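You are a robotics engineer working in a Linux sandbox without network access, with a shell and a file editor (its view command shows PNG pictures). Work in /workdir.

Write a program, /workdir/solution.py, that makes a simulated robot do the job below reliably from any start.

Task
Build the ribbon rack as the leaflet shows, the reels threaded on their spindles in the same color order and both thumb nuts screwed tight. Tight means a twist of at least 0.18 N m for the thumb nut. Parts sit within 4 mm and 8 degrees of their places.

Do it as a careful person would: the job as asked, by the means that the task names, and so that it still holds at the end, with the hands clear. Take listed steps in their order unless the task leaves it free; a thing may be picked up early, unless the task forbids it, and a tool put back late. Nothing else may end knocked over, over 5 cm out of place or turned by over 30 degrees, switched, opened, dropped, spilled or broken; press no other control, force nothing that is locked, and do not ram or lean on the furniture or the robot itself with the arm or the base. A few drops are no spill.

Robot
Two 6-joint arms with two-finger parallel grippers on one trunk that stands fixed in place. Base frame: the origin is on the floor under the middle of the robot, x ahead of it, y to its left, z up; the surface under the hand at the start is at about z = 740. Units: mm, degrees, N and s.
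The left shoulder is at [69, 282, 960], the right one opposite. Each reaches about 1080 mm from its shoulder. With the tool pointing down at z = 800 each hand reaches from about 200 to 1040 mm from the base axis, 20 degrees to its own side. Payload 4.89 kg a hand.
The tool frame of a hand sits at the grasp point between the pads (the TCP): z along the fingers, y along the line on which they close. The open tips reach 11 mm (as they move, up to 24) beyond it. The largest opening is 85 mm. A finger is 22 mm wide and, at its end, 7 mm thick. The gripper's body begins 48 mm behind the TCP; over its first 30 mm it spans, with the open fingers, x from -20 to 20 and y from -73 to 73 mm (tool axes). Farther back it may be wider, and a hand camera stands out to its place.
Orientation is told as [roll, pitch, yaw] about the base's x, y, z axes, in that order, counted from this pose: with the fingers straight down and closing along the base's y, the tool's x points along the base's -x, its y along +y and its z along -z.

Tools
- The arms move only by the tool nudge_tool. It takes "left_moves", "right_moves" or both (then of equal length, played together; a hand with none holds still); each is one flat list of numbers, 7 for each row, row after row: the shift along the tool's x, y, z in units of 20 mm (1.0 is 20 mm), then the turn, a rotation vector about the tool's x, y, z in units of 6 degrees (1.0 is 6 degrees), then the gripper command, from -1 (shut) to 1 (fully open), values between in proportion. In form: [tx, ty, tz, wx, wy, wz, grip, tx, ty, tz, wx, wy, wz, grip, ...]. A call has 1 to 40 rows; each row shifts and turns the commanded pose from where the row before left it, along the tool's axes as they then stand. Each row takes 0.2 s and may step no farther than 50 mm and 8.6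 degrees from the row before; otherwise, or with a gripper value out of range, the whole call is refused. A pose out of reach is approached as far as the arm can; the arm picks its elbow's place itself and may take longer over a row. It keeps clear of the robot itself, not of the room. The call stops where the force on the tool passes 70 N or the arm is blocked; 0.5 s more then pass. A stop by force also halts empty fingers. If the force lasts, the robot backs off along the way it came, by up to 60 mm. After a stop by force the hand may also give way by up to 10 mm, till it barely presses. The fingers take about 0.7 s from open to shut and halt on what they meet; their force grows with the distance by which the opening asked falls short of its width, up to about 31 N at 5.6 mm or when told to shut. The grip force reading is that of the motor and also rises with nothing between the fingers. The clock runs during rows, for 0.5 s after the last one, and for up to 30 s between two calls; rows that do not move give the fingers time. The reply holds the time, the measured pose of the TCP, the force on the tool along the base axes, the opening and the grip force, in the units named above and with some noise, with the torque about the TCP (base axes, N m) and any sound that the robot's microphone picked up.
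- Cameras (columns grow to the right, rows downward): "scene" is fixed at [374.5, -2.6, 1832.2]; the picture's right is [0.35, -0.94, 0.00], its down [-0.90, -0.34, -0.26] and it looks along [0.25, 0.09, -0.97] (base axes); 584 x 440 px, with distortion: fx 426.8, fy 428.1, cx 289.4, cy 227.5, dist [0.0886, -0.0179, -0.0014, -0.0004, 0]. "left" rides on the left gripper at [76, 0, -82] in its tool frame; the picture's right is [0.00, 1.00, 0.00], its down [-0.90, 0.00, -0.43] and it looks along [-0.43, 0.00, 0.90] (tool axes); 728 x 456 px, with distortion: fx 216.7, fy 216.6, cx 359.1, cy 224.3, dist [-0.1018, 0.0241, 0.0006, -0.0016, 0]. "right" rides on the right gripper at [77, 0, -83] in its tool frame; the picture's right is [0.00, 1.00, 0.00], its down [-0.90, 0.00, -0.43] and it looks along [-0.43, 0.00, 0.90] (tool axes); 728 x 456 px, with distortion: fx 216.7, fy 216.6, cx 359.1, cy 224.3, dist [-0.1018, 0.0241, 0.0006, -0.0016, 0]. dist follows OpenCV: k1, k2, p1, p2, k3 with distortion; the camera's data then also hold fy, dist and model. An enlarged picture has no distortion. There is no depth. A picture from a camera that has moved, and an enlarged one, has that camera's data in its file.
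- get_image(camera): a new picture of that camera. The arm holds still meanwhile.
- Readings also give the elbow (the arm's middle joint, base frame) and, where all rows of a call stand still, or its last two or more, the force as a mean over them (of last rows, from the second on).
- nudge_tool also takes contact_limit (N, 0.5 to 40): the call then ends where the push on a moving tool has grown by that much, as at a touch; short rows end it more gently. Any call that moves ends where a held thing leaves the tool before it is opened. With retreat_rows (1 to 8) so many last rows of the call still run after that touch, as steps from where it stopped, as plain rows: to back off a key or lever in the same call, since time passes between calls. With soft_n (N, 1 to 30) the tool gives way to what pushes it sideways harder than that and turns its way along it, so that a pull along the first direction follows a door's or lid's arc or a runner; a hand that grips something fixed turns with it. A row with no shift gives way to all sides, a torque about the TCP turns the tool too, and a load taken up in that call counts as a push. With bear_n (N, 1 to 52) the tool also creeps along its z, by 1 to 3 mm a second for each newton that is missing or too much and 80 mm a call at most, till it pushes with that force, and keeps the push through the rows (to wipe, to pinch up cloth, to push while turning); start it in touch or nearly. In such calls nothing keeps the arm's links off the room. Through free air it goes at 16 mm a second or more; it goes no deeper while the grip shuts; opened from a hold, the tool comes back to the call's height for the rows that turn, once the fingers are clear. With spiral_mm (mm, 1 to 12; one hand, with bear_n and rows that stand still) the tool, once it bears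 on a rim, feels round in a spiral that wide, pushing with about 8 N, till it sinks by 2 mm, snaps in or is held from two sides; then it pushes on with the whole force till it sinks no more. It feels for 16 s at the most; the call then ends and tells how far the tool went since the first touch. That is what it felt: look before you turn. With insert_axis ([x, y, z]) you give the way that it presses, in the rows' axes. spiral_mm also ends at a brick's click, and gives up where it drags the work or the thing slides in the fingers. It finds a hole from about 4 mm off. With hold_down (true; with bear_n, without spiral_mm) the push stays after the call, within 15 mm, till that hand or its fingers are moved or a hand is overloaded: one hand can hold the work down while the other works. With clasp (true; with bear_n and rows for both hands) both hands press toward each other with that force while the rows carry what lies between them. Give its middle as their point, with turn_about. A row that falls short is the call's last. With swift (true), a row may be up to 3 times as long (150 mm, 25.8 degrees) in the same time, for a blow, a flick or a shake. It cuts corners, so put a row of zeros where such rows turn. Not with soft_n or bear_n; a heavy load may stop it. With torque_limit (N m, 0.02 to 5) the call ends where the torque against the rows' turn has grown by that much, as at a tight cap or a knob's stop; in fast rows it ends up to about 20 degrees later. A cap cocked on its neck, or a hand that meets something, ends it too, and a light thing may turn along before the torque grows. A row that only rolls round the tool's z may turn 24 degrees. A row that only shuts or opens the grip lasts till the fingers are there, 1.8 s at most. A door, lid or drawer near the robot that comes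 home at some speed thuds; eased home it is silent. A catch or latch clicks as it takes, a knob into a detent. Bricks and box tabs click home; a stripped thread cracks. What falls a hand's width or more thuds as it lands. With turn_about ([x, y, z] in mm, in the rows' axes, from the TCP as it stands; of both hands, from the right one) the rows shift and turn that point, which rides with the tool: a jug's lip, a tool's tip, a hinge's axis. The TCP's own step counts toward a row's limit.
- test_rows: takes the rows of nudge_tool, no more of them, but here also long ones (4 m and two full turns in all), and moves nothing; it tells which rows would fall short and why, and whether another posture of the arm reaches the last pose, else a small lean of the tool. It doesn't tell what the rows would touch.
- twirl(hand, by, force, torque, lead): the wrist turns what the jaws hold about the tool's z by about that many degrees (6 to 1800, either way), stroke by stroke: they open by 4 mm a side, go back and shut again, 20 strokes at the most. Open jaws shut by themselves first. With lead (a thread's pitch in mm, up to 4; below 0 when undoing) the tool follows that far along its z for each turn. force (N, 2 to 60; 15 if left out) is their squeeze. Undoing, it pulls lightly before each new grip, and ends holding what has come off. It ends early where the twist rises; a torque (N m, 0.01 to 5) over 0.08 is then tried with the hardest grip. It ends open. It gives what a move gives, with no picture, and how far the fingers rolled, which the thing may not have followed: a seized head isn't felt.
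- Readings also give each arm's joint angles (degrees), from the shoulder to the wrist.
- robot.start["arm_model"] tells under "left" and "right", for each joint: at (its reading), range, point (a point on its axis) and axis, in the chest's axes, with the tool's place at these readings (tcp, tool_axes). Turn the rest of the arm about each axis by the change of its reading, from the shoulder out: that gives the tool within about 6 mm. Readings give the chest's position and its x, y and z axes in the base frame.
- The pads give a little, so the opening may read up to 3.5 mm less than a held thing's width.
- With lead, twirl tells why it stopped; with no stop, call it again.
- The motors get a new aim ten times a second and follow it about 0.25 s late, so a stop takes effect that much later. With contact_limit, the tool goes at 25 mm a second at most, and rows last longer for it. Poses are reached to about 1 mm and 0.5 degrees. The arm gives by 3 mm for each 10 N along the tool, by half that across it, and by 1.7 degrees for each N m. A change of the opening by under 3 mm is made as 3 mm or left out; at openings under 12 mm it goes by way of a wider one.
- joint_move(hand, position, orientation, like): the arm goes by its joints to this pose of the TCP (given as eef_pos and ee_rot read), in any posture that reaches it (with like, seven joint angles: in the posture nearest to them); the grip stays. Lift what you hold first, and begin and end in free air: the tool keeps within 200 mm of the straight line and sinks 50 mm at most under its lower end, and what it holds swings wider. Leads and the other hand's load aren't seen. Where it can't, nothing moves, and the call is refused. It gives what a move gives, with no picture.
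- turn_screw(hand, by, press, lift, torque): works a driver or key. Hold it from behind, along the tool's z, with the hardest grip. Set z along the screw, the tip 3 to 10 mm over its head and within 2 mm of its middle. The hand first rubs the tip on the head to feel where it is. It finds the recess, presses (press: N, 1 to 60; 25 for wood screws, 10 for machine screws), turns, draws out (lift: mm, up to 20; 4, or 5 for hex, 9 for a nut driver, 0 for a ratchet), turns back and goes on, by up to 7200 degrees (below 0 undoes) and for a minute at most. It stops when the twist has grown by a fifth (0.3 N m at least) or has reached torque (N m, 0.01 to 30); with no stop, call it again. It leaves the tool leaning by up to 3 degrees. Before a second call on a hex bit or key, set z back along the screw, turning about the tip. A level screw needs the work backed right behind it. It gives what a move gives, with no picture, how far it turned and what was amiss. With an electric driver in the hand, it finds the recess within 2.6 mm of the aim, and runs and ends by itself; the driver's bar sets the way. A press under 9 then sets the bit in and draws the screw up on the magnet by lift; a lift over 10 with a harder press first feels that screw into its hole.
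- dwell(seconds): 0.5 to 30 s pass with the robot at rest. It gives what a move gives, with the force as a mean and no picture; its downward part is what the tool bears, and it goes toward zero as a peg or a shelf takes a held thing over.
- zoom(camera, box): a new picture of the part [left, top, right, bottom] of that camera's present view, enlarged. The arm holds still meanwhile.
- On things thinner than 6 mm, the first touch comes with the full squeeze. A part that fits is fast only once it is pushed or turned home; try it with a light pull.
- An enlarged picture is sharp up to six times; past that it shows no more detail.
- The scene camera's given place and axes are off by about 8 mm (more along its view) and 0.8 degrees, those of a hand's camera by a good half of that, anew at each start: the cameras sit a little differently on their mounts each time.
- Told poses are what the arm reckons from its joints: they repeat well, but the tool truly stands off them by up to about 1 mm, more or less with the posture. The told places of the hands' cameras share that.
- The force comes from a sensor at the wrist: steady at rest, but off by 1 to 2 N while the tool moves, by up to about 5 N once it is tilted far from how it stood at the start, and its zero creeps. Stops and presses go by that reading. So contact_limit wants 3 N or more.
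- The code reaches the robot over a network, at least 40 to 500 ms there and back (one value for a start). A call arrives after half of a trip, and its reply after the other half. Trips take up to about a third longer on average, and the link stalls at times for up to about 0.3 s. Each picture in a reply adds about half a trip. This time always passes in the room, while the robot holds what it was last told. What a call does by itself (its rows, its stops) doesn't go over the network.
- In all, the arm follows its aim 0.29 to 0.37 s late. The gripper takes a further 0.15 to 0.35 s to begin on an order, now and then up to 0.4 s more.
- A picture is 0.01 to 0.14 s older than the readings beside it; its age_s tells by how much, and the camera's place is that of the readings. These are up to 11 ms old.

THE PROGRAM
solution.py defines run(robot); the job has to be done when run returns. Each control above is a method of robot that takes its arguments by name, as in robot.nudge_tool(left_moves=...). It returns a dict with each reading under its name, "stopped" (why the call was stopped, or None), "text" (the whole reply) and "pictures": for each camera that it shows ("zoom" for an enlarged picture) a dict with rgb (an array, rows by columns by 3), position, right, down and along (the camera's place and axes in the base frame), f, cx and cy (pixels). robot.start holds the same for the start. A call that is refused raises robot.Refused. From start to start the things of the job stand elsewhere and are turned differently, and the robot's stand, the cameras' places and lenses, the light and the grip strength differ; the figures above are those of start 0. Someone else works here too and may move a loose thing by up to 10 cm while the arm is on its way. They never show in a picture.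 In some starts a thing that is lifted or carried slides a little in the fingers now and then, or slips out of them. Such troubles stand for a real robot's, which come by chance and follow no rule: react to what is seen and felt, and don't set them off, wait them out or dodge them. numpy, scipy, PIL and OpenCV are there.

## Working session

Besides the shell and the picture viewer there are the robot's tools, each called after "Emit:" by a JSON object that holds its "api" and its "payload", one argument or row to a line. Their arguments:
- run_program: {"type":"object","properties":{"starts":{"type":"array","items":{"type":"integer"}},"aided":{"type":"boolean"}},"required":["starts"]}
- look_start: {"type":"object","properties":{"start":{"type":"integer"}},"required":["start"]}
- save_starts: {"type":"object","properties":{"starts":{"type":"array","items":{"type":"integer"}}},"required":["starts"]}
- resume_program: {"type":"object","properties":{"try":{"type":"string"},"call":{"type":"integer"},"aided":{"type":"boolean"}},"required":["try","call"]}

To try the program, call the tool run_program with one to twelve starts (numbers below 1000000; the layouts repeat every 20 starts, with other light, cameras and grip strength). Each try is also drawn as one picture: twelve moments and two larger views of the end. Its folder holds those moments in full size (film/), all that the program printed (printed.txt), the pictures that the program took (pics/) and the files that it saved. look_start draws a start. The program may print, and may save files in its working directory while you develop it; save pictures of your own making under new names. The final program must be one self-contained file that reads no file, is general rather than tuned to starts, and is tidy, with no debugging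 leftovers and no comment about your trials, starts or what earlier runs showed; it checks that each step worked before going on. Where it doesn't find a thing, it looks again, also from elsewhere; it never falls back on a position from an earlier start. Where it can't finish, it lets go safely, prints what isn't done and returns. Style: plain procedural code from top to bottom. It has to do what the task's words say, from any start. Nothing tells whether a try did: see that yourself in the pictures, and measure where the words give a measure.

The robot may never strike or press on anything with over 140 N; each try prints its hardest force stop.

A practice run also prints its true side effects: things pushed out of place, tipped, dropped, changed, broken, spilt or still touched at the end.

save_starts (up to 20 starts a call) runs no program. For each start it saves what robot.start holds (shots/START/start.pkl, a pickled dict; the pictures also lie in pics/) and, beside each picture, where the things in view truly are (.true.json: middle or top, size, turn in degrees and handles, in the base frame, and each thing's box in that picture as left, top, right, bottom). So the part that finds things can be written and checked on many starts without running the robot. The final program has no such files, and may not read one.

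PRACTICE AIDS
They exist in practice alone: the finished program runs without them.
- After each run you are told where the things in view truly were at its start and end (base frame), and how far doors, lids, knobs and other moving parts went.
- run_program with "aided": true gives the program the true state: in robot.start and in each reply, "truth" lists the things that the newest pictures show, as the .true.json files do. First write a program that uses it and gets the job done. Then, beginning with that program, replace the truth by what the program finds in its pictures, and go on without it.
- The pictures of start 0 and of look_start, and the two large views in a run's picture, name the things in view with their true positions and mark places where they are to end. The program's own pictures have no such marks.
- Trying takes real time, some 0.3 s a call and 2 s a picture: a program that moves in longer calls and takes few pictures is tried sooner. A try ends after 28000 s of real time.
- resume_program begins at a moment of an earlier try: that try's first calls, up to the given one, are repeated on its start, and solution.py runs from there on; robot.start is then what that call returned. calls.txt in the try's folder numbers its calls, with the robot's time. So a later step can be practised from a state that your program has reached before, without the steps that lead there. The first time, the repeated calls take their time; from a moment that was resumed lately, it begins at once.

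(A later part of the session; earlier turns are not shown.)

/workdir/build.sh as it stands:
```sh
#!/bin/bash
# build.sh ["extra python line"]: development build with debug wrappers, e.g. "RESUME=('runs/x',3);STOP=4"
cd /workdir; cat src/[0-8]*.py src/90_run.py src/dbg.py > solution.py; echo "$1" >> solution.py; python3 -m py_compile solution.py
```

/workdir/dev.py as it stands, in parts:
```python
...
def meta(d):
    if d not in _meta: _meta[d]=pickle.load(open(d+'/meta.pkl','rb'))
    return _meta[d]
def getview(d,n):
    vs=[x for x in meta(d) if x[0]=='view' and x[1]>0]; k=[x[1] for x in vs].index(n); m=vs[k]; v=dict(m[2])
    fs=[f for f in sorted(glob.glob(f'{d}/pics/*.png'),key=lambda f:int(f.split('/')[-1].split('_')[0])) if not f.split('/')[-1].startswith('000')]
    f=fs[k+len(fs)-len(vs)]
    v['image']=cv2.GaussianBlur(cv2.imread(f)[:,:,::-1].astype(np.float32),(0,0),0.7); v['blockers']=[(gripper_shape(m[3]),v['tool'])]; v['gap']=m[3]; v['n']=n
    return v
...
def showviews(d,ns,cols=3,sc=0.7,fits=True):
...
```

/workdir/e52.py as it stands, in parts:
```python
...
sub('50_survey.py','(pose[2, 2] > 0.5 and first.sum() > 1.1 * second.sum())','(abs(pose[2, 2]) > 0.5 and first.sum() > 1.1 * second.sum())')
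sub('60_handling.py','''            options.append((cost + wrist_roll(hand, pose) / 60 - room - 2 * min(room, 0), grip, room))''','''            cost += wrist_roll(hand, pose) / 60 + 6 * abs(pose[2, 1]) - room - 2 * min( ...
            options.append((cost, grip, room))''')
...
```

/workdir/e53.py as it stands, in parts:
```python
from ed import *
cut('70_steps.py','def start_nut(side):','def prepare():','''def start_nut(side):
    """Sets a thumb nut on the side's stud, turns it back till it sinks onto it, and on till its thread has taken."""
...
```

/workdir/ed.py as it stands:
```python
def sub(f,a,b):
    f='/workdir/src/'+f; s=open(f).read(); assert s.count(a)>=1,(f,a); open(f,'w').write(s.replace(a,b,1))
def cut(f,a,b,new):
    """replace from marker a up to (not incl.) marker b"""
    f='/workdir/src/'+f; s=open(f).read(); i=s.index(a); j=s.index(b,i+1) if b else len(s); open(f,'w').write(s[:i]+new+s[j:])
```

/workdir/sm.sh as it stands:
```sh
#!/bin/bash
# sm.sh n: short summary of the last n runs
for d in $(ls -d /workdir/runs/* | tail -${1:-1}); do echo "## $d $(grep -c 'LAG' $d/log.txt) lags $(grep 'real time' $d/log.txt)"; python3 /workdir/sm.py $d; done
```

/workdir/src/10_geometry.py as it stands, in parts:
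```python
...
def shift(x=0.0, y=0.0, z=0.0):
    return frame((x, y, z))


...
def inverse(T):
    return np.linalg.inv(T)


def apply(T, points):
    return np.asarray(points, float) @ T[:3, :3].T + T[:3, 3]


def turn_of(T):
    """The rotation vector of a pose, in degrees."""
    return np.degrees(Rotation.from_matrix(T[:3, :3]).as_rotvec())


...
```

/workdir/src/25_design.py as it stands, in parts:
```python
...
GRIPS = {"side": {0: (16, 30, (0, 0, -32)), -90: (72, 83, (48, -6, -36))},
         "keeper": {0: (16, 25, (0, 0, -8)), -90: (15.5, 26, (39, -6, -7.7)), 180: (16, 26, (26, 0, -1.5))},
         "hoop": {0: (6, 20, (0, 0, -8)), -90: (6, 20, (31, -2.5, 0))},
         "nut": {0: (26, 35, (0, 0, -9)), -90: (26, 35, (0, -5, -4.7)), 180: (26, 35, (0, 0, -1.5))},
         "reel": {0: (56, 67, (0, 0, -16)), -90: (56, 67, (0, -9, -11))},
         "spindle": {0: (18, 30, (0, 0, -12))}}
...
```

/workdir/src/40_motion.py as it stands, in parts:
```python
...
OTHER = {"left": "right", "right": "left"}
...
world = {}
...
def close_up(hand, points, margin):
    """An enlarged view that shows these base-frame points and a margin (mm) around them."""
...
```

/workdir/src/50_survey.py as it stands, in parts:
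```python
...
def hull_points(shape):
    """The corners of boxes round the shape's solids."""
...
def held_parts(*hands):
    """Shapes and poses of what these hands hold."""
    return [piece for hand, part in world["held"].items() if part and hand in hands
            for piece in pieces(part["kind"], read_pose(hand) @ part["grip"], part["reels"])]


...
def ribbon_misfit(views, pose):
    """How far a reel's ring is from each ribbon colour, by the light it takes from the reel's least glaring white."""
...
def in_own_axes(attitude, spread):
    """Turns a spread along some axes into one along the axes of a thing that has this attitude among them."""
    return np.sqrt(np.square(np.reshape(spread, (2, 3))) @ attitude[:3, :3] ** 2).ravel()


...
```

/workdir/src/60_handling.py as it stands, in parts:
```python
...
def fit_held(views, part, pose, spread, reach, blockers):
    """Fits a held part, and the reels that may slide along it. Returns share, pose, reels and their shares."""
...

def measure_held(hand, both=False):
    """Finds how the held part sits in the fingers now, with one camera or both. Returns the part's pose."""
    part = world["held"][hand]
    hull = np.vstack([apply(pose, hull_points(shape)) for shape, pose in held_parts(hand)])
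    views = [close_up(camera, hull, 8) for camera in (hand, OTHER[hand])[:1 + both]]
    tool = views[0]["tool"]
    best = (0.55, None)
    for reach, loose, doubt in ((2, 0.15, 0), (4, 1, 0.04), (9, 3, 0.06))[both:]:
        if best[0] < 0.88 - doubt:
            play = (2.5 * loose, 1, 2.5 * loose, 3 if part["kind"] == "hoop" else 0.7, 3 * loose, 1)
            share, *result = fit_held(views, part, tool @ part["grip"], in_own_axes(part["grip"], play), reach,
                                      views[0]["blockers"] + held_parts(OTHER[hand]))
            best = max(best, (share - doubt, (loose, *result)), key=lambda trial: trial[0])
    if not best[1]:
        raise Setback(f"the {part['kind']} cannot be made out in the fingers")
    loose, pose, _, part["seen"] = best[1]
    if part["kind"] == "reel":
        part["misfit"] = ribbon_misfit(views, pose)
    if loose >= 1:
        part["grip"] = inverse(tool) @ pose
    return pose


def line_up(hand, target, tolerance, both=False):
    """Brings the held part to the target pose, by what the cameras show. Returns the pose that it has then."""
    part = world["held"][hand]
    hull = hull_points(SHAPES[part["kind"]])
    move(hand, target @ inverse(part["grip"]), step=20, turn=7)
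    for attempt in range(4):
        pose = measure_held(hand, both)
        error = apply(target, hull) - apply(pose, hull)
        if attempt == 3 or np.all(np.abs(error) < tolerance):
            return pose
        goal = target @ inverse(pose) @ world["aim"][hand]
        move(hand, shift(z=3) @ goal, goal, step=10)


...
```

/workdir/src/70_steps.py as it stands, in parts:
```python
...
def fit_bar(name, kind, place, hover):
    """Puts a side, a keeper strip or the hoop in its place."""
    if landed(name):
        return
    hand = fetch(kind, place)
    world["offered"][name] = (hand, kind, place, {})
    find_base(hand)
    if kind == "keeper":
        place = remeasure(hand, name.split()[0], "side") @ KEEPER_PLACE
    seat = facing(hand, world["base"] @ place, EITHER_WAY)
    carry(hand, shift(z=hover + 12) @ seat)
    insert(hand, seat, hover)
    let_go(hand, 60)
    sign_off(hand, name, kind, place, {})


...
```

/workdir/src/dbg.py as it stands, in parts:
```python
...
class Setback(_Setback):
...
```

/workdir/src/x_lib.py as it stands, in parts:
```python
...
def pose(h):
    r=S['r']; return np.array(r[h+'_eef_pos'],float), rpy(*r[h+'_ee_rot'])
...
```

```bash
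cd /workdir && cat > e54.py <<'E'
from ed import *
cut('60_handling.py','def measure_held(','def line_up(','''def measure_held(hand, both=False):
    """Finds how the held part sits in the fingers now, with one camera or both. Returns the part's pose."""
    part = world["held"][hand]
    hull = np.vstack([apply(pose, hull_points(shape)) for shape, pose in held_parts(hand)])
    views = [close_up(camera, hull, 8) for camera in (hand, OTHER[hand])[:1 + both]]
    tool, depth = views[0]["tool"], -GRIPS[part["kind"]][0][2][2]
    trials = [(0, 2, 0.15, 0), (0, 4, 1, 0.04), (0, 9, 3, 0.06)] + [(slid, 6, 2, 0.08) for slid in range(9, depth, 7)]
    best = (0.55, None)
    for slid, reach, loose, doubt in trials[both:]:
        if best[0] < 0.88 - doubt:
            play = (2.5 * loose, 1, 2.5 * loose, 3 if part["kind"] == "hoop" else 0.7, 3 * loose, 1)
            share, *result = fit_held(views, part, tool @ shift(z=slid) @ part["grip"], in_own_axes(part["grip"], play),
                                      reach, views[0]["blockers"] + held_parts(OTHER[hand]))
            best = max(best, (share - doubt, (loose, *result)), key=lambda trial: trial[0])
    if not best[1]:
        raise Setback(f"the {part['kind']} cannot be made out in the fingers")
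    loose, pose, _, part["seen"] = best[1]
    if part["kind"] == "reel":
        part["misfit"] = ribbon_misfit(views, pose)
    if loose >= 1:
        part["grip"] = inverse(tool) @ pose
    return pose


''')
sub('70_steps.py','''    if kind == "keeper":
        place = remeasure''','''    if kind == "side":
        measure_held(hand)
    if kind == "keeper":
        place = remeasure''')
E
python3 e54.py; cat > t23.py <<'E'
from dev import *
d='runs/045_start263'
print([x[1] for x in meta(d) if x[0]=='view' and 76<=x[1]<=92])
for x in meta(d):
    if x[0]=='fit' and any(85<=n<=90 for n in x[1]): print(x[1],x[2],x[3][:3,3],x[4][:3,3],round(x[5],2)); F=x
for x in meta(d):
    if x[0]=='truth' and 80<=x[1]<=90: print(x[1],[t['centre'] for t in x[2] if t['name']=='slotted side'])
vs=[getview(d,n) for n in F[1]]
tool=vs[0]['tool']; grip=inverse(tool)@F[3]
part={'kind':'side','reels':{}}
for views in (vs[:1],vs):
  for slid,reach,loose in [(0,9,3)]+[(s,6,2) for s in range(9,32,7)]:
    play = (2.5 * loose, 1, 2.5 * loose, 0.7, 3 * loose, 1)
    r=fit_held(views,part,tool@shift(z=slid)@grip,in_own_axes(grip,play),reach,vs[0]['blockers'])
    print(len(views),slid,round(r[0],2),apply(r[1],(0,0,-26.5)),turn_of(r[1]),(inverse(tool)@r[1])[:3,3])
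showviews(d,[81]+F[1],3,0.7,False)
E
python3 t23.py
```

```text
[81, 89, 90]
[89, 90] side [665.95 -99.41 904.41] [667.24 -99.94 903.76] 0.33
[89, 90] side [665.95 -99.41 904.41] [ 670.91 -100.03  900.35] 0.41
81 [[829.0, -89.0, 911.0], [798.0, -169.0, 797.0]]
89 [[666.0, -100.0, 850.0], [799.0, -169.0, 797.0]]
90 [[666.0, -100.0, 850.0], [799.0, -169.0, 797.0]]
1 0 0.51 [672.41 -99.96 872.26] [ 0.14 -5.41 -0.07] [-4.38 -1.09 -2.11]
1 9 0.53 [662.91 -99.34 868.41] [ 0.28 -1.    0.16] [ 3.06 -0.52  1.66]
1 16 0.77 [667.48 -98.86 852.03] [-0.17 -2.68  0.06] [-0.82  0.19 18.05]
1 23 0.91 [665.88 -98.96 850.59] [-0.35  0.39  0.02] [-0.64  0.18 19.46]
1 30 0.91 [665.89 -98.98 850.58] [-0.38  0.38  0.02] [-0.65  0.17 19.47]
2 0 0.41 [668.5  -99.6  873.97] [ 0.89  5.21 -0.4 ] [-5.37 -1.1  -3.83]
2 9 0.4 [666.5  -99.45 865.11] [0.07 0.93 0.09] [-1.44 -0.54  4.94]
2 16 0.39 [666.35 -98.96 864.69] [-0.21  0.56 -0.2 ] [-1.11  0.08  5.36]
2 23 0.92 [666.2  -98.92 850.01] [-0.12  0.51  0.03] [-1.03  0.11 20.04]
2 30 0.92 [666.21 -98.92 849.98] [-0.09  0.52  0.02] [-1.03  0.1  20.07]
```

View /workdir/v/m.png

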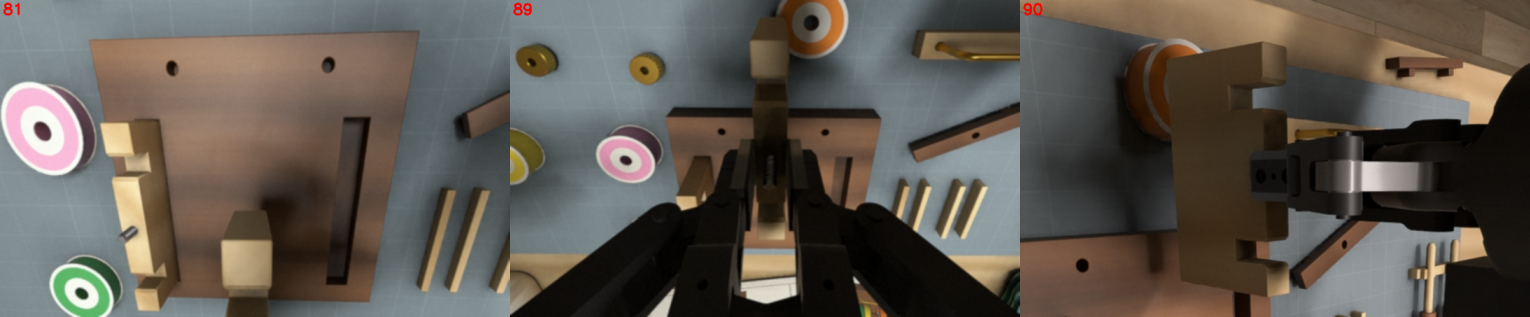

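```bash
cd /workdir && ./build.sh "MAXSET=14;LIMIT=850"
```

```text
(no output)
```

Emit:
{"api": "run_program", "payload": {
  "starts": [280,281,282,285,287,290,291,292,294,296,297,298],
  "aided": true
}}

```text
start 280: the program ran to its end; ended at 1546 s after 643 calls; force stops 0; side effects: none; picture: runs/046_start280/film.png
truly, at the start (base frame, mm): rack base middle [735.0, 50.0, 759.0], turned -90.0 degrees; slotted side middle [775.0, 205.0, 793.0], turned -90.0 degrees; keeper strip middle [732.0, 344.0, 756.0], turned 84.0 degrees; slotted side middle [775.0, 265.0, 793.0], turned -90.0 degrees; keeper strip middle [628.0, 466.0, 752.0], turned -15.0 degrees; spindle middle [765.0, 386.0, 765.0], turned 90.0 degrees; ribbon reel middle [770.0, -230.0, 759.0], turned 25.0 degrees; ribbon reel middle [600.0, -130.0, 759.0], turned -90.0 degrees; ribbon reel middle [544.0, -47.0, 759.0], turned 87.0 degrees; ribbon reel middle [817.0, -106.0, 759.0], turned 94.0 degrees; spindle middle [765.0, 436.0, 765.0], turned 90.0 degrees; ribbon reel middle [634.0, -246.0, 759.0], turned 149.0 degrees; ribbon reel middle [787.0, -325.0, 759.0], turned -48.0 degrees; ribbon reel middle [700.0, -130.0, 759.0], turned -90.0 degrees; ribbon reel middle [621.0, -355.0, 759.0], turned 159.0 degrees; guide hoop middle [585.0, 235.0, 774.0], turned -90.0 degrees
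truly, at the end (base frame, mm): rack base middle [735.0, 50.0, 759.0], turned -90.0 degrees; slotted side middle [748.0, -19.0, 797.0], turned -90.0 degrees; keeper strip middle [748.0, -19.0, 825.0], turned 90.0 degrees; slotted side middle [749.0, 119.0, 797.0], turned -90.0 degrees; keeper strip middle [749.0, 119.0, 825.0], turned -90.0 degrees; spindle middle [785.0, 49.0, 805.0], turned 180.0 degrees; ribbon reel middle [714.0, 97.0, 803.0], turned 0.0 degrees; ribbon reel middle [713.0, 75.0, 803.0], turned 180.0 degrees; ribbon reel middle [713.0, 25.0, 803.0], turned 180.0 degrees; ribbon reel middle [713.0, 3.0, 803.0], turned 180.0 degrees; spindle middle [713.0, 50.0, 805.0], turned 180.0 degrees; ribbon reel middle [785.0, 96.0, 803.0], turned 0.0 degrees; ribbon reel middle [785.0, 74.0, 803.0], turned 180.0 degrees; ribbon reel middle [785.0, 24.0, 803.0], turned 0.0 degrees; ribbon reel middle [785.0, 2.0, 803.0], turned 180.0 degrees; guide hoop middle [663.0, 51.0, 778.0], turned -90.0 degrees
The ribbon rack is built.

start 281: the program ran to its end; ended at 1381 s after 565 calls; force stops 0; side effects: none; picture: runs/046_start281/film.png
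truly, at the start (base frame, mm): rack base middle [676.0, -46.0, 759.0], turned -91.0 degrees; slotted side middle [719.0, 108.0, 793.0], turned -91.0 degrees; keeper strip middle [492.0, 168.0, 756.0], turned 165.0 degrees; slotted side middle [720.0, 168.0, 793.0], turned -91.0 degrees; keeper strip middle [671.0, 229.0, 756.0], turned -66.0 degrees; spindle middle [712.0, 289.0, 765.0], turned 89.0 degrees; ribbon reel middle [736.0, -317.0, 759.0], turned -91.0 degrees; ribbon reel middle [485.0, -176.0, 759.0], turned 111.0 degrees; ribbon reel middle [511.0, -403.0, 759.0], turned 57.0 degrees; ribbon reel middle [738.0, -227.0, 759.0], turned -91.0 degrees; spindle middle [713.0, 339.0, 765.0], turned 89.0 degrees; ribbon reel middle [512.0, -309.0, 759.0], turned -173.0 degrees; ribbon reel middle [785.0, -407.0, 759.0], turned 123.0 degrees; ribbon reel middle [625.0, -197.0, 759.0], turned 108.0 degrees; ribbon reel middle [608.0, -323.0, 759.0], turned -35.0 degrees; guide hoop middle [530.0, 142.0, 774.0], turned -91.0 degrees
truly, at the end (base frame, mm): rack base middle [676.0, -46.0, 759.0], turned -91.0 degrees; slotted side middle [688.0, -115.0, 797.0], turned -91.0 degrees; keeper strip middle [688.0, -115.0, 825.0], turned 90.0 degrees; slotted side middle [690.0, 23.0, 797.0], turned -91.0 degrees; keeper strip middle [690.0, 23.0, 825.0], turned -91.0 degrees; spindle middle [725.0, -46.0, 805.0], turned 179.0 degrees; ribbon reel middle [654.0, 1.0, 803.0], turned 179.0 degrees; ribbon reel middle [654.0, -21.0, 803.0], turned -1.0 degrees; ribbon reel middle [653.0, -71.0, 803.0], turned 179.0 degrees; ribbon reel middle [652.0, -93.0, 803.0], turned -1.0 degrees; spindle middle [653.0, -46.0, 805.0], turned 179.0 degrees; ribbon reel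 middle [726.0, 1.0, 803.0], turned 179.0 degrees; ribbon reel middle [725.0, -21.0, 803.0], turned -1.0 degrees; ribbon reel middle [724.0, -71.0, 803.0], turned 179.0 degrees; ribbon reel middle [724.0, -93.0, 803.0], turned -1.0 degrees; guide hoop middle [603.0, -45.0, 778.0], turned -92.0 degrees
The ribbon rack is built.

start 282: the program ran to its end; ended at 1579 s after 615 calls; force stops 0; side effects: none; picture: runs/046_start282/film.png
truly, at the start (base frame, mm): rack base middle [735.0, -50.0, 759.0], turned -90.0 degrees; slotted side middle [775.0, 105.0, 793.0], turned -90.0 degrees; keeper strip middle [637.0, 147.0, 756.0], turned 2.0 degrees; slotted side middle [775.0, 165.0, 793.0], turned -90.0 degrees; keeper strip middle [628.0, 351.0, 756.0], turned -153.0 degrees; spindle middle [765.0, 286.0, 765.0], turned 90.0 degrees; ribbon reel middle [864.0, -315.0, 759.0], turned -178.0 degrees; ribbon reel middle [586.0, -187.0, 759.0], turned -32.0 degrees; ribbon reel middle [628.0, -286.0, 759.0], turned 51.0 degrees; ribbon reel middle [800.0, -230.0, 759.0], turned -90.0 degrees; spindle middle [765.0, 336.0, 765.0], turned 90.0 degrees; ribbon reel middle [571.0, -395.0, 759.0], turned 42.0 degrees; ribbon reel middle [781.0, -377.0, 759.0], turned -47.0 degrees; ribbon reel middle [715.0, -204.0, 759.0], turned -80.0 degrees; ribbon reel middle [735.0, -492.0, 757.0], turned 12.0 degrees; guide hoop middle [585.0, 135.0, 774.0], turned -90.0 degrees
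truly, at the end (base frame, mm): rack base middle [735.0, -50.0, 759.0], turned -90.0 degrees; slotted side middle [748.0, 19.0, 797.0], turned -90.0 degrees; keeper strip middle [748.0, 19.0, 825.0], turned 90.0 degrees; slotted side middle [749.0, -119.0, 797.0], turned -90.0 degrees; keeper strip middle [749.0, -120.0, 825.0], turned -90.0 degrees; spindle middle [713.0, -48.0, 805.0], turned -180.0 degrees; ribbon reel middle [712.0, -1.0, 803.0], turned -180.0 degrees; ribbon reel middle [713.0, -23.0, 803.0], turned -180.0 degrees; ribbon reel middle [713.0, -73.0, 803.0], turned -180.0 degrees; ribbon reel middle [713.0, -95.0, 803.0], turned 0.0 degrees; spindle middle [785.0, -48.0, 805.0], turned -179.0 degrees; ribbon reel middle [784.0, -1.0, 803.0], turned 0.0 degrees; ribbon reel middle [784.0, -23.0, 803.0], turned -179.0 degrees; ribbon reel middle [784.0, -73.0, 803.0], turned 1.0 degrees; ribbon reel middle [785.0, -95.0, 803.0], turned 1.0 degrees; guide hoop middle [661.0, -50.0, 779.0], turned -90.0 degrees
The ribbon rack is built.

start 285: the program ran to its end; ended at 1364 s after 550 calls; force stops 0; side effects: none; picture: runs/046_start285/film.png
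truly, at the start (base frame, mm): rack base middle [735.0, -50.0, 759.0], turned -90.0 degrees; slotted side middle [775.0, 105.0, 793.0], turned -90.0 degrees; keeper strip middle [536.0, 90.0, 756.0], turned -11.0 degrees; slotted side middle [775.0, 165.0, 793.0], turned -90.0 degrees; keeper strip middle [560.0, 310.0, 752.0], turned -76.0 degrees; spindle middle [765.0, 286.0, 765.0], turned 90.0 degrees; ribbon reel middle [795.0, -333.0, 759.0], turned -105.0 degrees; ribbon reel middle [626.0, -194.0, 759.0], turned -100.0 degrees; ribbon reel middle [596.0, -435.0, 759.0], turned -69.0 degrees; ribbon reel middle [810.0, -198.0, 759.0], turned -103.0 degrees; spindle middle [765.0, 336.0, 765.0], turned 90.0 degrees; ribbon reel middle [542.0, -199.0, 759.0], turned 79.0 degrees; ribbon reel middle [798.0, -460.0, 759.0], turned -138.0 degrees; ribbon reel middle [723.0, -190.0, 759.0], turned -93.0 degrees; ribbon reel middle [714.0, -313.0, 759.0], turned -173.0 degrees; guide hoop middle [585.0, 135.0, 774.0], turned -90.0 degrees
truly, at the end (base frame, mm): rack base middle [733.0, -48.0, 759.0], turned -91.0 degrees; slotted side middle [746.0, -118.0, 797.0], turned -90.0 degrees; keeper strip middle [747.0, -117.0, 825.0], turned -91.0 degrees; slotted side middle [748.0, 20.0, 797.0], turned -90.0 degrees; keeper strip middle [748.0, 21.0, 825.0], turned -90.0 degrees; spindle middle [711.0, -49.0, 805.0], turned 179.0 degrees; ribbon reel middle [712.0, -1.0, 803.0], turned 179.0 degrees; ribbon reel middle [711.0, -24.0, 803.0], turned 179.0 degrees; ribbon reel middle [711.0, -74.0, 803.0], turned -1.0 degrees; ribbon reel middle [710.0, -96.0, 803.0], turned -1.0 degrees; spindle middle [783.0, -51.0, 805.0], turned 179.0 degrees; ribbon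 reel middle [783.0, -4.0, 803.0], turned -1.0 degrees; ribbon reel middle [783.0, -26.0, 803.0], turned 179.0 degrees; ribbon reel middle [783.0, -76.0, 803.0], turned -1.0 degrees; ribbon reel middle [782.0, -98.0, 803.0], turned 179.0 degrees; guide hoop middle [662.0, -48.0, 779.0], turned -91.0 degrees
The ribbon rack is built.

start 287: the program ran to its end; ended at 1477 s after 538 calls; force stops 0; side effects: none; picture: runs/046_start287/film.png
truly, at the start (base frame, mm): rack base middle [735.0, -50.0, 759.0], turned -90.0 degrees; slotted side middle [775.0, 105.0, 793.0], turned -90.0 degrees; keeper strip middle [567.0, 347.0, 756.0], turned 161.0 degrees; slotted side middle [775.0, 165.0, 793.0], turned -90.0 degrees; keeper strip middle [647.0, 228.0, 756.0], turned 170.0 degrees; spindle middle [765.0, 286.0, 765.0], turned 90.0 degrees; ribbon reel middle [844.0, -325.0, 759.0], turned -82.0 degrees; ribbon reel middle [565.0, -235.0, 759.0], turned 122.0 degrees; ribbon reel middle [654.0, -381.0, 759.0], turned -90.0 degrees; ribbon reel middle [800.0, -230.0, 759.0], turned -90.0 degrees; spindle middle [765.0, 336.0, 765.0], turned 90.0 degrees; ribbon reel middle [565.0, -372.0, 759.0], turned -137.0 degrees; ribbon reel middle [787.0, -440.0, 759.0], turned -24.0 degrees; ribbon reel middle [700.0, -230.0, 759.0], turned -90.0 degrees; ribbon reel middle [730.0, -334.0, 759.0], turned -95.0 degrees; guide hoop middle [585.0, 135.0, 774.0], turned -90.0 degrees
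truly, at the end (base frame, mm): rack base middle [735.0, -50.0, 759.0], turned -90.0 degrees; slotted side middle [749.0, -119.0, 797.0], turned -89.0 degrees; keeper strip middle [748.0, 20.0, 825.0], turned 91.0 degrees; slotted side middle [749.0, 19.0, 797.0], turned -89.0 degrees; keeper strip middle [749.0, -118.0, 825.0], turned 91.0 degrees; spindle middle [785.0, -48.0, 805.0], turned -180.0 degrees; ribbon reel middle [712.0, 0.0, 803.0], turned 180.0 degrees; ribbon reel middle [713.0, -23.0, 803.0], turned 0.0 degrees; ribbon reel middle [713.0, -73.0, 803.0], turned 0.0 degrees; ribbon reel middle [712.0, -95.0, 803.0], turned 0.0 degrees; spindle middle [712.0, -48.0, 805.0], turned 180.0 degrees; ribbon reel middle [785.0, -73.0, 803.0], turned 0.0 degrees; ribbon reel middle [785.0, -95.0, 803.0], turned 0.0 degrees; guide hoop middle [663.0, -49.0, 778.0], turned -89.0 degrees; thumb nut middle [749.0, -119.0, 840.0], turned 156.0 degrees; thumb nut middle [749.0, 19.0, 840.0], turned -46.0 degrees
The ribbon rack is built.

start 290: the program ran to its end; ended at 1345 s after 532 calls; force stops 0; side effects: none; picture: runs/046_start290/film.png
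truly, at the start (base frame, mm): rack base middle [685.0, 0.0, 759.0], turned -90.0 degrees; slotted side middle [725.0, 155.0, 793.0], turned -90.0 degrees; keeper strip middle [489.0, 405.0, 752.0], turned 35.0 degrees; slotted side middle [725.0, 215.0, 793.0], turned -90.0 degrees; keeper strip middle [590.0, 216.0, 756.0], turned 179.0 degrees; spindle middle [715.0, 336.0, 765.0], turned 90.0 degrees; ribbon reel middle [770.0, -274.0, 759.0], turned -63.0 degrees; ribbon reel middle [536.0, -137.0, 759.0], turned -19.0 degrees; ribbon reel middle [533.0, -351.0, 759.0], turned 10.0 degrees; ribbon reel middle [750.0, -180.0, 759.0], turned -90.0 degrees; spindle middle [715.0, 386.0, 765.0], turned 90.0 degrees; ribbon reel middle [515.0, -252.0, 759.0], turned 174.0 degrees; ribbon reel middle [778.0, -427.0, 759.0], turned -128.0 degrees; ribbon reel middle [650.0, -180.0, 759.0], turned -90.0 degrees; ribbon reel middle [640.0, -382.0, 759.0], turned 118.0 degrees; guide hoop middle [535.0, 185.0, 774.0], turned -90.0 degrees
truly, at the end (base frame, mm): rack base middle [686.0, 0.0, 759.0], turned -90.0 degrees; slotted side middle [700.0, -69.0, 797.0], turned -90.0 degrees; keeper strip middle [700.0, 69.0, 825.0], turned 91.0 degrees; slotted side middle [699.0, 69.0, 797.0], turned -90.0 degrees; keeper strip middle [700.0, -69.0, 825.0], turned -89.0 degrees; spindle middle [735.0, -1.0, 805.0], turned -180.0 degrees; ribbon reel middle [663.0, 46.0, 803.0], turned -180.0 degrees; ribbon reel middle [663.0, 24.0, 803.0], turned -180.0 degrees; ribbon reel middle [663.0, -26.0, 803.0], turned -180.0 degrees; ribbon reel middle [664.0, -48.0, 803.0], turned 0.0 degrees; spindle middle [663.0, -1.0, 805.0], turned -180.0 degrees; ribbon reel middle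 [735.0, 46.0, 803.0], turned 0.0 degrees; ribbon reel middle [735.0, 24.0, 803.0], turned -180.0 degrees; ribbon reel middle [735.0, -26.0, 803.0], turned 0.0 degrees; ribbon reel middle [736.0, -48.0, 803.0], turned -180.0 degrees; guide hoop middle [613.0, 1.0, 778.0], turned -90.0 degrees
The ribbon rack is built.

start 291: the program ran to its end; ended at 1355 s after 532 calls; force stops 0; side effects: none; picture: runs/046_start291/film.png
truly, at the start (base frame, mm): rack base middle [735.0, 0.0, 759.0], turned -90.0 degrees; slotted side middle [775.0, 155.0, 793.0], turned -90.0 degrees; keeper strip middle [575.0, 345.0, 756.0], turned 0.0 degrees; slotted side middle [775.0, 215.0, 793.0], turned -90.0 degrees; keeper strip middle [630.0, 345.0, 756.0], turned 0.0 degrees; spindle middle [765.0, 336.0, 765.0], turned 90.0 degrees; ribbon reel middle [896.0, -260.0, 751.0], turned -59.0 degrees; ribbon reel middle [553.0, -192.0, 759.0], turned 167.0 degrees; ribbon reel middle [597.0, -369.0, 759.0], turned 15.0 degrees; ribbon reel middle [786.0, -264.0, 759.0], turned -162.0 degrees; spindle middle [765.0, 386.0, 765.0], turned 90.0 degrees; ribbon reel middle [590.0, -65.0, 759.0], turned -156.0 degrees; ribbon reel middle [664.0, -283.0, 759.0], turned 30.0 degrees; ribbon reel middle [723.0, -165.0, 759.0], turned -5.0 degrees; ribbon reel middle [698.0, -395.0, 759.0], turned -34.0 degrees; guide hoop middle [585.0, 185.0, 774.0], turned -90.0 degrees
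truly, at the end (base frame, mm): rack base middle [735.0, 0.0, 759.0], turned -90.0 degrees; slotted side middle [748.0, -69.0, 797.0], turned -90.0 degrees; keeper strip middle [747.0, 69.0, 825.0], turned -90.0 degrees; slotted side middle [748.0, 69.0, 797.0], turned -90.0 degrees; keeper strip middle [748.0, -68.0, 825.0], turned -90.0 degrees; spindle middle [784.0, 0.0, 805.0], turned -180.0 degrees; ribbon reel middle [712.0, 48.0, 803.0], turned 180.0 degrees; ribbon reel middle [712.0, 26.0, 803.0], turned 0.0 degrees; ribbon reel middle [712.0, -24.0, 803.0], turned 180.0 degrees; ribbon reel middle [712.0, -46.0, 803.0], turned 0.0 degrees; spindle middle [712.0, 1.0, 805.0], turned 180.0 degrees; ribbon reel middle [783.0, 47.0, 803.0], turned -180.0 degrees; ribbon reel middle [784.0, 25.0, 803.0], turned 0.0 degrees; ribbon reel middle [784.0, -25.0, 803.0], turned 0.0 degrees; ribbon reel middle [784.0, -47.0, 803.0], turned 0.0 degrees; guide hoop middle [662.0, 1.0, 778.0], turned -90.0 degrees
The ribbon rack is built.

start 292: the program ran to its end; ended at 1440 s after 560 calls; force stops 0; side effects: none; picture: runs/046_start292/film.png
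truly, at the start (base frame, mm): rack base middle [685.0, 50.0, 759.0], turned -90.0 degrees; slotted side middle [725.0, 205.0, 793.0], turned -90.0 degrees; keeper strip middle [479.0, 362.0, 752.0], turned 16.0 degrees; slotted side middle [725.0, 265.0, 793.0], turned -90.0 degrees; keeper strip middle [498.0, 201.0, 756.0], turned -167.0 degrees; spindle middle [715.0, 386.0, 765.0], turned 90.0 degrees; ribbon reel middle [821.0, -227.0, 758.0], turned -103.0 degrees; ribbon reel middle [492.0, -50.0, 759.0], turned -125.0 degrees; ribbon reel middle [595.0, -384.0, 758.0], turned -159.0 degrees; ribbon reel middle [729.0, -107.0, 759.0], turned -177.0 degrees; spindle middle [715.0, 436.0, 765.0], turned 90.0 degrees; ribbon reel middle [510.0, -216.0, 759.0], turned 26.0 degrees; ribbon reel middle [749.0, -353.0, 759.0], turned -139.0 degrees; ribbon reel middle [650.0, -102.0, 759.0], turned 170.0 degrees; ribbon reel middle [661.0, -246.0, 759.0], turned 75.0 degrees; guide hoop middle [535.0, 235.0, 774.0], turned -90.0 degrees
truly, at the end (base frame, mm): rack base middle [685.0, 51.0, 759.0], turned -90.0 degrees; slotted side middle [699.0, -18.0, 797.0], turned -90.0 degrees; keeper strip middle [699.0, 121.0, 825.0], turned 90.0 degrees; slotted side middle [700.0, 120.0, 797.0], turned -90.0 degrees; keeper strip middle [699.0, -17.0, 825.0], turned -90.0 degrees; spindle middle [735.0, 51.0, 805.0], turned 179.0 degrees; ribbon reel middle [664.0, 99.0, 803.0], turned 180.0 degrees; ribbon reel middle [664.0, 77.0, 803.0], turned 180.0 degrees; ribbon reel middle [663.0, 27.0, 803.0], turned 180.0 degrees; ribbon reel middle [663.0, 5.0, 803.0], turned 180.0 degrees; spindle middle [664.0, 52.0, 805.0], turned 180.0 degrees; ribbon reel middle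 [736.0, 99.0, 803.0], turned 0.0 degrees; ribbon reel middle [736.0, 76.0, 803.0], turned 180.0 degrees; ribbon reel middle [735.0, 26.0, 803.0], turned -1.0 degrees; ribbon reel middle [735.0, 4.0, 803.0], turned 179.0 degrees; guide hoop middle [612.0, 52.0, 778.0], turned -90.0 degrees
The ribbon rack is built.

start 294: the program ran to its end; ended at 1332 s after 539 calls; force stops 0; side effects: none; picture: runs/046_start294/film.png
truly, at the start (base frame, mm): rack base middle [685.0, -50.0, 759.0], turned -90.0 degrees; slotted side middle [725.0, 105.0, 793.0], turned -90.0 degrees; keeper strip middle [497.0, 292.0, 756.0], turned -177.0 degrees; slotted side middle [725.0, 165.0, 793.0], turned -90.0 degrees; keeper strip middle [588.0, 214.0, 756.0], turned -16.0 degrees; spindle middle [715.0, 286.0, 765.0], turned 90.0 degrees; ribbon reel middle [723.0, -319.0, 759.0], turned 140.0 degrees; ribbon reel middle [620.0, -311.0, 759.0], turned 61.0 degrees; ribbon reel middle [663.0, -472.0, 759.0], turned -4.0 degrees; ribbon reel middle [750.0, -230.0, 759.0], turned -90.0 degrees; spindle middle [715.0, 336.0, 765.0], turned 90.0 degrees; ribbon reel middle [532.0, -364.0, 759.0], turned -76.0 degrees; ribbon reel middle [777.0, -434.0, 759.0], turned -176.0 degrees; ribbon reel middle [481.0, 22.0, 758.0], turned 49.0 degrees; ribbon reel middle [608.0, -401.0, 759.0], turned -179.0 degrees; guide hoop middle [535.0, 135.0, 774.0], turned -90.0 degrees
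truly, at the end (base frame, mm): rack base middle [685.0, -50.0, 759.0], turned -90.0 degrees; slotted side middle [697.0, -119.0, 797.0], turned -90.0 degrees; keeper strip middle [698.0, 20.0, 825.0], turned -89.0 degrees; slotted side middle [698.0, 19.0, 797.0], turned -90.0 degrees; keeper strip middle [697.0, -119.0, 825.0], turned -90.0 degrees; spindle middle [662.0, -51.0, 805.0], turned 179.0 degrees; ribbon reel middle [662.0, -4.0, 803.0], turned -1.0 degrees; ribbon reel middle [662.0, -26.0, 803.0], turned -1.0 degrees; ribbon reel middle [662.0, -76.0, 803.0], turned 179.0 degrees; ribbon reel middle [661.0, -98.0, 803.0], turned -1.0 degrees; spindle middle [734.0, -50.0, 805.0], turned 179.0 degrees; ribbon reel middle [734.0, -2.0, 803.0], turned 180.0 degrees; ribbon reel middle [734.0, -24.0, 803.0], turned 180.0 degrees; ribbon reel middle [733.0, -75.0, 803.0], turned 179.0 degrees; ribbon reel middle [733.0, -97.0, 803.0], turned -1.0 degrees; guide hoop middle [612.0, -50.0, 778.0], turned -90.0 degrees
The ribbon rack is built.

start 296: the program ran to its end; ended at 1453 s after 569 calls; force stops 0; side effects: none; picture: runs/046_start296/film.png
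truly, at the start (base frame, mm): rack base middle [635.0, 0.0, 759.0], turned -90.0 degrees; slotted side middle [675.0, 155.0, 793.0], turned -90.0 degrees; keeper strip middle [449.0, 349.0, 756.0], turned -160.0 degrees; slotted side middle [675.0, 215.0, 793.0], turned -90.0 degrees; keeper strip middle [520.0, 317.0, 756.0], turned -177.0 degrees; spindle middle [665.0, 336.0, 765.0], turned 90.0 degrees; ribbon reel middle [784.0, -285.0, 756.0], turned -5.0 degrees; ribbon reel middle [471.0, -191.0, 759.0], turned 154.0 degrees; ribbon reel middle [644.0, -420.0, 759.0], turned -44.0 degrees; ribbon reel middle [700.0, -180.0, 759.0], turned -90.0 degrees; spindle middle [665.0, 386.0, 765.0], turned 90.0 degrees; ribbon reel middle [600.0, -276.0, 759.0], turned 117.0 degrees; ribbon reel middle [755.0, -409.0, 759.0], turned -79.0 degrees; ribbon reel middle [492.0, -108.0, 759.0], turned -99.0 degrees; ribbon reel middle [528.0, -364.0, 759.0], turned 95.0 degrees; guide hoop middle [485.0, 185.0, 774.0], turned -90.0 degrees
truly, at the end (base frame, mm): rack base middle [635.0, 0.0, 759.0], turned -90.0 degrees; slotted side middle [649.0, -69.0, 797.0], turned -90.0 degrees; keeper strip middle [648.0, 69.0, 825.0], turned -90.0 degrees; slotted side middle [649.0, 69.0, 797.0], turned -90.0 degrees; keeper strip middle [649.0, -69.0, 825.0], turned 90.0 degrees; spindle middle [612.0, 3.0, 805.0], turned 180.0 degrees; ribbon reel middle [612.0, 50.0, 803.0], turned 180.0 degrees; ribbon reel middle [612.0, 28.0, 803.0], turned 0.0 degrees; ribbon reel middle [612.0, -22.0, 803.0], turned 0.0 degrees; ribbon reel middle [613.0, -44.0, 803.0], turned 0.0 degrees; spindle middle [684.0, 2.0, 805.0], turned -180.0 degrees; ribbon reel middle [684.0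, 49.0, 803.0], turned 0.0 degrees; ribbon reel middle [684.0, 27.0, 803.0], turned -180.0 degrees; ribbon reel middle [684.0, -23.0, 803.0], turned 0.0 degrees; guide hoop middle [563.0, 0.0, 778.0], turned -90.0 degrees; thumb nut middle [649.0, 69.0, 840.0], turned 141.0 degrees
The ribbon rack is built.

start 297: the program ran to its end; ended at 1308 s after 515 calls; force stops 0; side effects: none; picture: runs/046_start297/film.png
truly, at the start (base frame, mm): rack base middle [685.0, 50.0, 759.0], turned -90.0 degrees; slotted side middle [725.0, 205.0, 793.0], turned -90.0 degrees; keeper strip middle [502.0, 479.0, 752.0], turned 28.0 degrees; slotted side middle [725.0, 265.0, 793.0], turned -90.0 degrees; keeper strip middle [696.0, 331.0, 756.0], turned 102.0 degrees; spindle middle [715.0, 386.0, 765.0], turned 90.0 degrees; ribbon reel middle [822.0, -220.0, 758.0], turned 34.0 degrees; ribbon reel middle [545.0, 97.0, 759.0], turned -170.0 degrees; ribbon reel middle [635.0, -346.0, 759.0], turned -180.0 degrees; ribbon reel middle [750.0, -130.0, 759.0], turned -90.0 degrees; spindle middle [715.0, 436.0, 765.0], turned 90.0 degrees; ribbon reel middle [550.0, -220.0, 759.0], turned -90.0 degrees; ribbon reel middle [726.0, -289.0, 759.0], turned -176.0 degrees; ribbon reel middle [539.0, -307.0, 759.0], turned 155.0 degrees; ribbon reel middle [644.0, -185.0, 759.0], turned 81.0 degrees; guide hoop middle [535.0, 235.0, 774.0], turned -90.0 degrees
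truly, at the end (base frame, mm): rack base middle [685.0, 50.0, 759.0], turned -90.0 degrees; slotted side middle [698.0, -19.0, 797.0], turned -90.0 degrees; keeper strip middle [699.0, 119.0, 825.0], turned -89.0 degrees; slotted side middle [698.0, 119.0, 797.0], turned -90.0 degrees; keeper strip middle [699.0, -19.0, 825.0], turned 91.0 degrees; spindle middle [734.0, 48.0, 805.0], turned 180.0 degrees; ribbon reel middle [663.0, 97.0, 803.0], turned 0.0 degrees; ribbon reel middle [662.0, 75.0, 803.0], turned 0.0 degrees; ribbon reel middle [663.0, 25.0, 803.0], turned -180.0 degrees; ribbon reel middle [663.0, 3.0, 803.0], turned 0.0 degrees; spindle middle [663.0, 50.0, 805.0], turned 180.0 degrees; ribbon reel middle [734.0, 96.0, 803.0], turned 180.0 degrees; ribbon reel middle [734.0, 73.0, 803.0], turned 180.0 degrees; ribbon reel middle [735.0, 23.0, 803.0], turned 180.0 degrees; ribbon reel middle [734.0, 1.0, 803.0], turned 180.0 degrees; guide hoop middle [613.0, 50.0, 778.0], turned -90.0 degrees
The ribbon rack is built.

start 298: the program ran to its end; ended at 1313 s after 539 calls; force stops 0; side effects: none; picture: runs/046_start298/film.png
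truly, at the start (base frame, mm): rack base middle [585.0, 50.0, 759.0], turned -90.0 degrees; slotted side middle [625.0, 205.0, 793.0], turned -90.0 degrees; keeper strip middle [415.0, 431.0, 756.0], turned 128.0 degrees; slotted side middle [625.0, 265.0, 793.0], turned -90.0 degrees; keeper strip middle [574.0, 470.0, 756.0], turned 90.0 degrees; spindle middle [615.0, 386.0, 765.0], turned 90.0 degrees; ribbon reel middle [678.0, -224.0, 759.0], turned 12.0 degrees; ribbon reel middle [375.0, -11.0, 757.0], turned -144.0 degrees; ribbon reel middle [576.0, -208.0, 759.0], turned 92.0 degrees; ribbon reel middle [651.0, -103.0, 759.0], turned 151.0 degrees; spindle middle [615.0, 436.0, 765.0], turned 90.0 degrees; ribbon reel middle [425.0, -180.0, 759.0], turned 4.0 degrees; ribbon reel middle [462.0, -370.0, 759.0], turned 147.0 degrees; ribbon reel middle [550.0, -130.0, 759.0], turned -90.0 degrees; ribbon reel middle [680.0, -361.0, 759.0], turned -159.0 degrees; guide hoop middle [435.0, 235.0, 774.0], turned -90.0 degrees
truly, at the end (base frame, mm): rack base middle [585.0, 50.0, 759.0], turned -90.0 degrees; slotted side middle [599.0, -19.0, 797.0], turned -90.0 degrees; keeper strip middle [599.0, -18.0, 825.0], turned 90.0 degrees; slotted side middle [599.0, 119.0, 797.0], turned -90.0 degrees; keeper strip middle [599.0, 119.0, 825.0], turned 91.0 degrees; spindle middle [563.0, 48.0, 805.0], turned -180.0 degrees; ribbon reel middle [562.0, 95.0, 803.0], turned 0.0 degrees; ribbon reel middle [562.0, 73.0, 803.0], turned -180.0 degrees; ribbon reel middle [562.0, 23.0, 803.0], turned -180.0 degrees; ribbon reel middle [563.0, 1.0, 803.0], turned -180.0 degrees; spindle middle [636.0, 49.0, 805.0], turned -180.0 degrees; ribbon reel middle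 [636.0, 96.0, 803.0], turned 180.0 degrees; ribbon reel middle [635.0, 74.0, 803.0], turned 0.0 degrees; ribbon reel middle [635.0, 24.0, 803.0], turned 0.0 degrees; ribbon reel middle [635.0, 2.0, 803.0], turned 0.0 degrees; guide hoop middle [512.0, 50.0, 778.0], turned -90.0 degrees
The ribbon rack is built.
```

```bash
cd /workdir && ./sm.sh 12 | cut -c1-1100 | sed 's/ tw920 tw900//g; s/0:are  | //'
```

```text
## /workdir/runs/046_start280 15 lags [643 1546s] real time 1634.5871722698212
40:side h-0.07  | 65:side h17.4 sp16.9  | 91:spindle <<133 the reel is no longer where it was>> 140:None(reel/blue@634,-246,770) h-0.47  | 243:spindle h0.25  | 383:keeper (thud) <<394 the keeper left hand>> 402:sight0.72 <<406 the keeper is no longer where it was>> 414:None(keeper@755,230,765) 418:room-1.4 <<422 the fingers met something on the way to the keeper>> 429:room-7.6 <<435 the fingers missed the keeper>> 442:room-7.7 <<448 the fingers missed the keeper>> 455:room-7.1 <<461 the fingers missed the keeper>> 468:room-7.2 478:put_down <<478 the keeper was hemmed in>> h-0.69  | 509:keeper h0.76  | 537:nut h-0.44 tw103T  | 573:nut 585:base0.84 h0.33 tw103T  | 609:hoop h-1.11
## /workdir/runs/046_start281 13 lags [565 1381s] real time 1446.4595239162445
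40:side <<51 the side left hand>> 59:sight0.23 <<59 the right side is not seen in its place>> h0.99  | 91:side 96:None(side@691,-120,830) h0.72  | 122:spindle h0.25  | 254:spindle h1.09  | 388:keeper 396:room1.6 h-0.8  | 420:keeper 425:None(keeper@670,229,763) h-0.69  | 456:nut h3.98 sp4.0 tw106T  | 498:nut h2.44 tw82T  | 535:hoop h0.3
## /workdir/runs/046_start282 15 lags [615 1579s] real time 1596.1745512485504
40:side h0.7  | 66:side h0.76  | 93:spindle h-0.88  | 227:spindle <<296 the reel is no longer where it was>> 304:None(reel/yellow@628,-287,770) 320:held(spindle 0.59 TE1.1) h0.02  | 378:keeper h-0.49  | 409:keeper h-0.11  | 437:nut <<448 the fingers met something on the way to the nut>> h0.79 tw82T  | 490:nut S*10 519:None(nut@973,366,756) 524:None(nut@965,366,779) S 540:put_down 540:lay_flat h0.46 tw106T  | 578:hoop h-0.35
## /workdir/runs/046_start285 14 lags [550 1364s] real time 1300.4416227340698
40:side h0.84  | 70:side 83:held(side 0.4 TE1.1) h16.31 sp16.0  | 102:spindle 226:held(spindle 0.71 TE1.4) h0.32  | 240:spindle h1.12  | 370:keeper h0.47  | 401:keeper h-0.46  | 430:nut <<441 the nut left hand>> h0.4 tw129T  | 480:nut h0.61 tw103T  | 518:hoop h-0.12
## /workdir/runs/046_start287 9 lags [538 1477s] real time 1440.957236289978
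40:side h0.92  | 70:side 83:held(side 0.94 TE2.3) h16.86 sp16.6  | 96:spindle h0.31  | 229:spindle h0.48  | 364:keeper h0.41  | 393:keeper h-0.35  | 429:nut h0.48 tw105T  | 469:nut h0.42 tw81T  | 508:hoop h-0.91
## /workdir/runs/046_start290 15 lags [532 1345s] real time 1446.9212365150452
40:side h0.54  | 63:side h0.54  | 92:spindle 214:held(spindle 0.87 TE2.5) 216:held(spindle 0.85 TE2.9) h-1.57  | 226:spindle h0.66  | 360:keeper h0.18  | 386:keeper h-0.33  | 418:nut h6.59 sp3.9 tw102T  | 458:nut h0.12 tw101T  | 499:hoop 519:held(hoop 1.0 TE3.3) 521:held(hoop 1.0 TE3.3) h14.08 sp19.2
## /workdir/runs/046_start291 14 lags [532 1355s] real time 1311.436482667923
43:side h0.74  | 70:side h-0.39  | 99:spindle h0.09  | 234:spindle h0.06  | 363:keeper h0.02  | 391:keeper h-0.44  | 419:nut h-0.23 tw247T  | 459:nut h0.69 tw129T  | 498:hoop h-0.94
## /workdir/runs/046_start292 11 lags [560 1440s] real time 1468.5295724868774
40:side h15.89 sp15.7  | 66:side h0.41  | 93:spindle h-0.11  | 228:spindle 309:held(spindle 0.95 TE2.3) 318:held(spindle 0.96 TE2.3) h-0.14  | 362:keeper 366:room-0.8 <<370 the fingers met something on the way to the keeper>> 377:room-6.6 387:put_down <<387 the keeper was hemmed in>> h-0.62  | 420:keeper h6.17 sp6.3  | 451:nut h0.05 tw104T  | 489:nut 494:None(nut@573,216,779) h0.56 tw108T  | 530:hoop 534:room-0.1 h0.28
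## /workdir/runs/046_start294 13 lags [539 1332s] real time 1416.3403041362762
40:side h17.27 sp16.8  | 65:side h0.84  | 90:spindle <<132 the reel is no longer where it was>> 139:None(reel/blue@532,-364,769) h-0.32  | 233:spindle h-0.51  | 367:keeper h0.4  | 401:keeper h-0.48  | 430:nut h3.37 sp4.4 tw105T  | 470:nut h0.46 tw106T  | 506:hoop h-0.11
## /workdir/runs/046_start296 6 lags [569 1453s] real time 1332.8031044006348
40:side 53:held(side 0.97 TE2.9) 56:held(side 0.94 TE2.6) 60:held(side 0.98 TE2.5) 62:held(side 0.97 TE2.7) h16.13 sp15.8  | 70:side 83:held(side 0.89 TE2.5) 86:held(side 0.96 TE2.8) h0.16  | 95:spindle h0.56  | 227:spindle 242:ex(reel/oran 1.12 [('0.19', '0.19')]) 262:held(spindle 0.93 TE2.3) <<271 the fingers met something on the way to the reel>> h0.1  | 366:keeper 389:held(keeper 0.9 TE2.5) 391:held(keeper 0.92 TE2.6) h1.42  | 398:keeper 417:held(keeper 1.0 TE2.4) 421:held(keeper 0.99 TE2.3) h-0.24  | 430:nut h0.17 tw247T  | 468:nut h0.02 tw201T  | 504:hoop 524:held(hoop 1.0 TE2.5) 526:held(hoop 0.99 TE2.3) 528:held(hoop 1.0 TE2.5) h0.37 537:room-0.1 <<543 the hoop does not sit in its place>> 555:held(hoop 0.97 TE2.3) 557:held(hoop 0.96 TE2.8) 561:held(hoop 0.99 TE2.7) h0.6
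## /workdir/runs/046_start297 4 lags [515 1308s] real time 1234.425127506256
40:side h1.11  | 65:side h0.12  | 88:spindle h-0.23  | 218:spindle h0.12  | 349:keeper h0.19  | 375:keeper h0.27  | 405:nut h-0.26 tw92T  | 448:nut h0.37 tw81T  | 487:hoop h-0.38
## /workdir/runs/046_start298 7 lags [539 1313s] real time 1269.2105293273926
40:side h0.68  | 69:side h0.63  | 94:spindle h-0.06  | 226:spindle <<295 the reel is no longer where it was>> 302:None(reel/yellow@576,-209,770) h0.32  | 373:keeper h-0.17  | 403:keeper 407:room0.3 h0.33  | 431:nut h0.31 tw89T  | 469:nut h1.25 tw83T  | 507:hoop h-0.4
```

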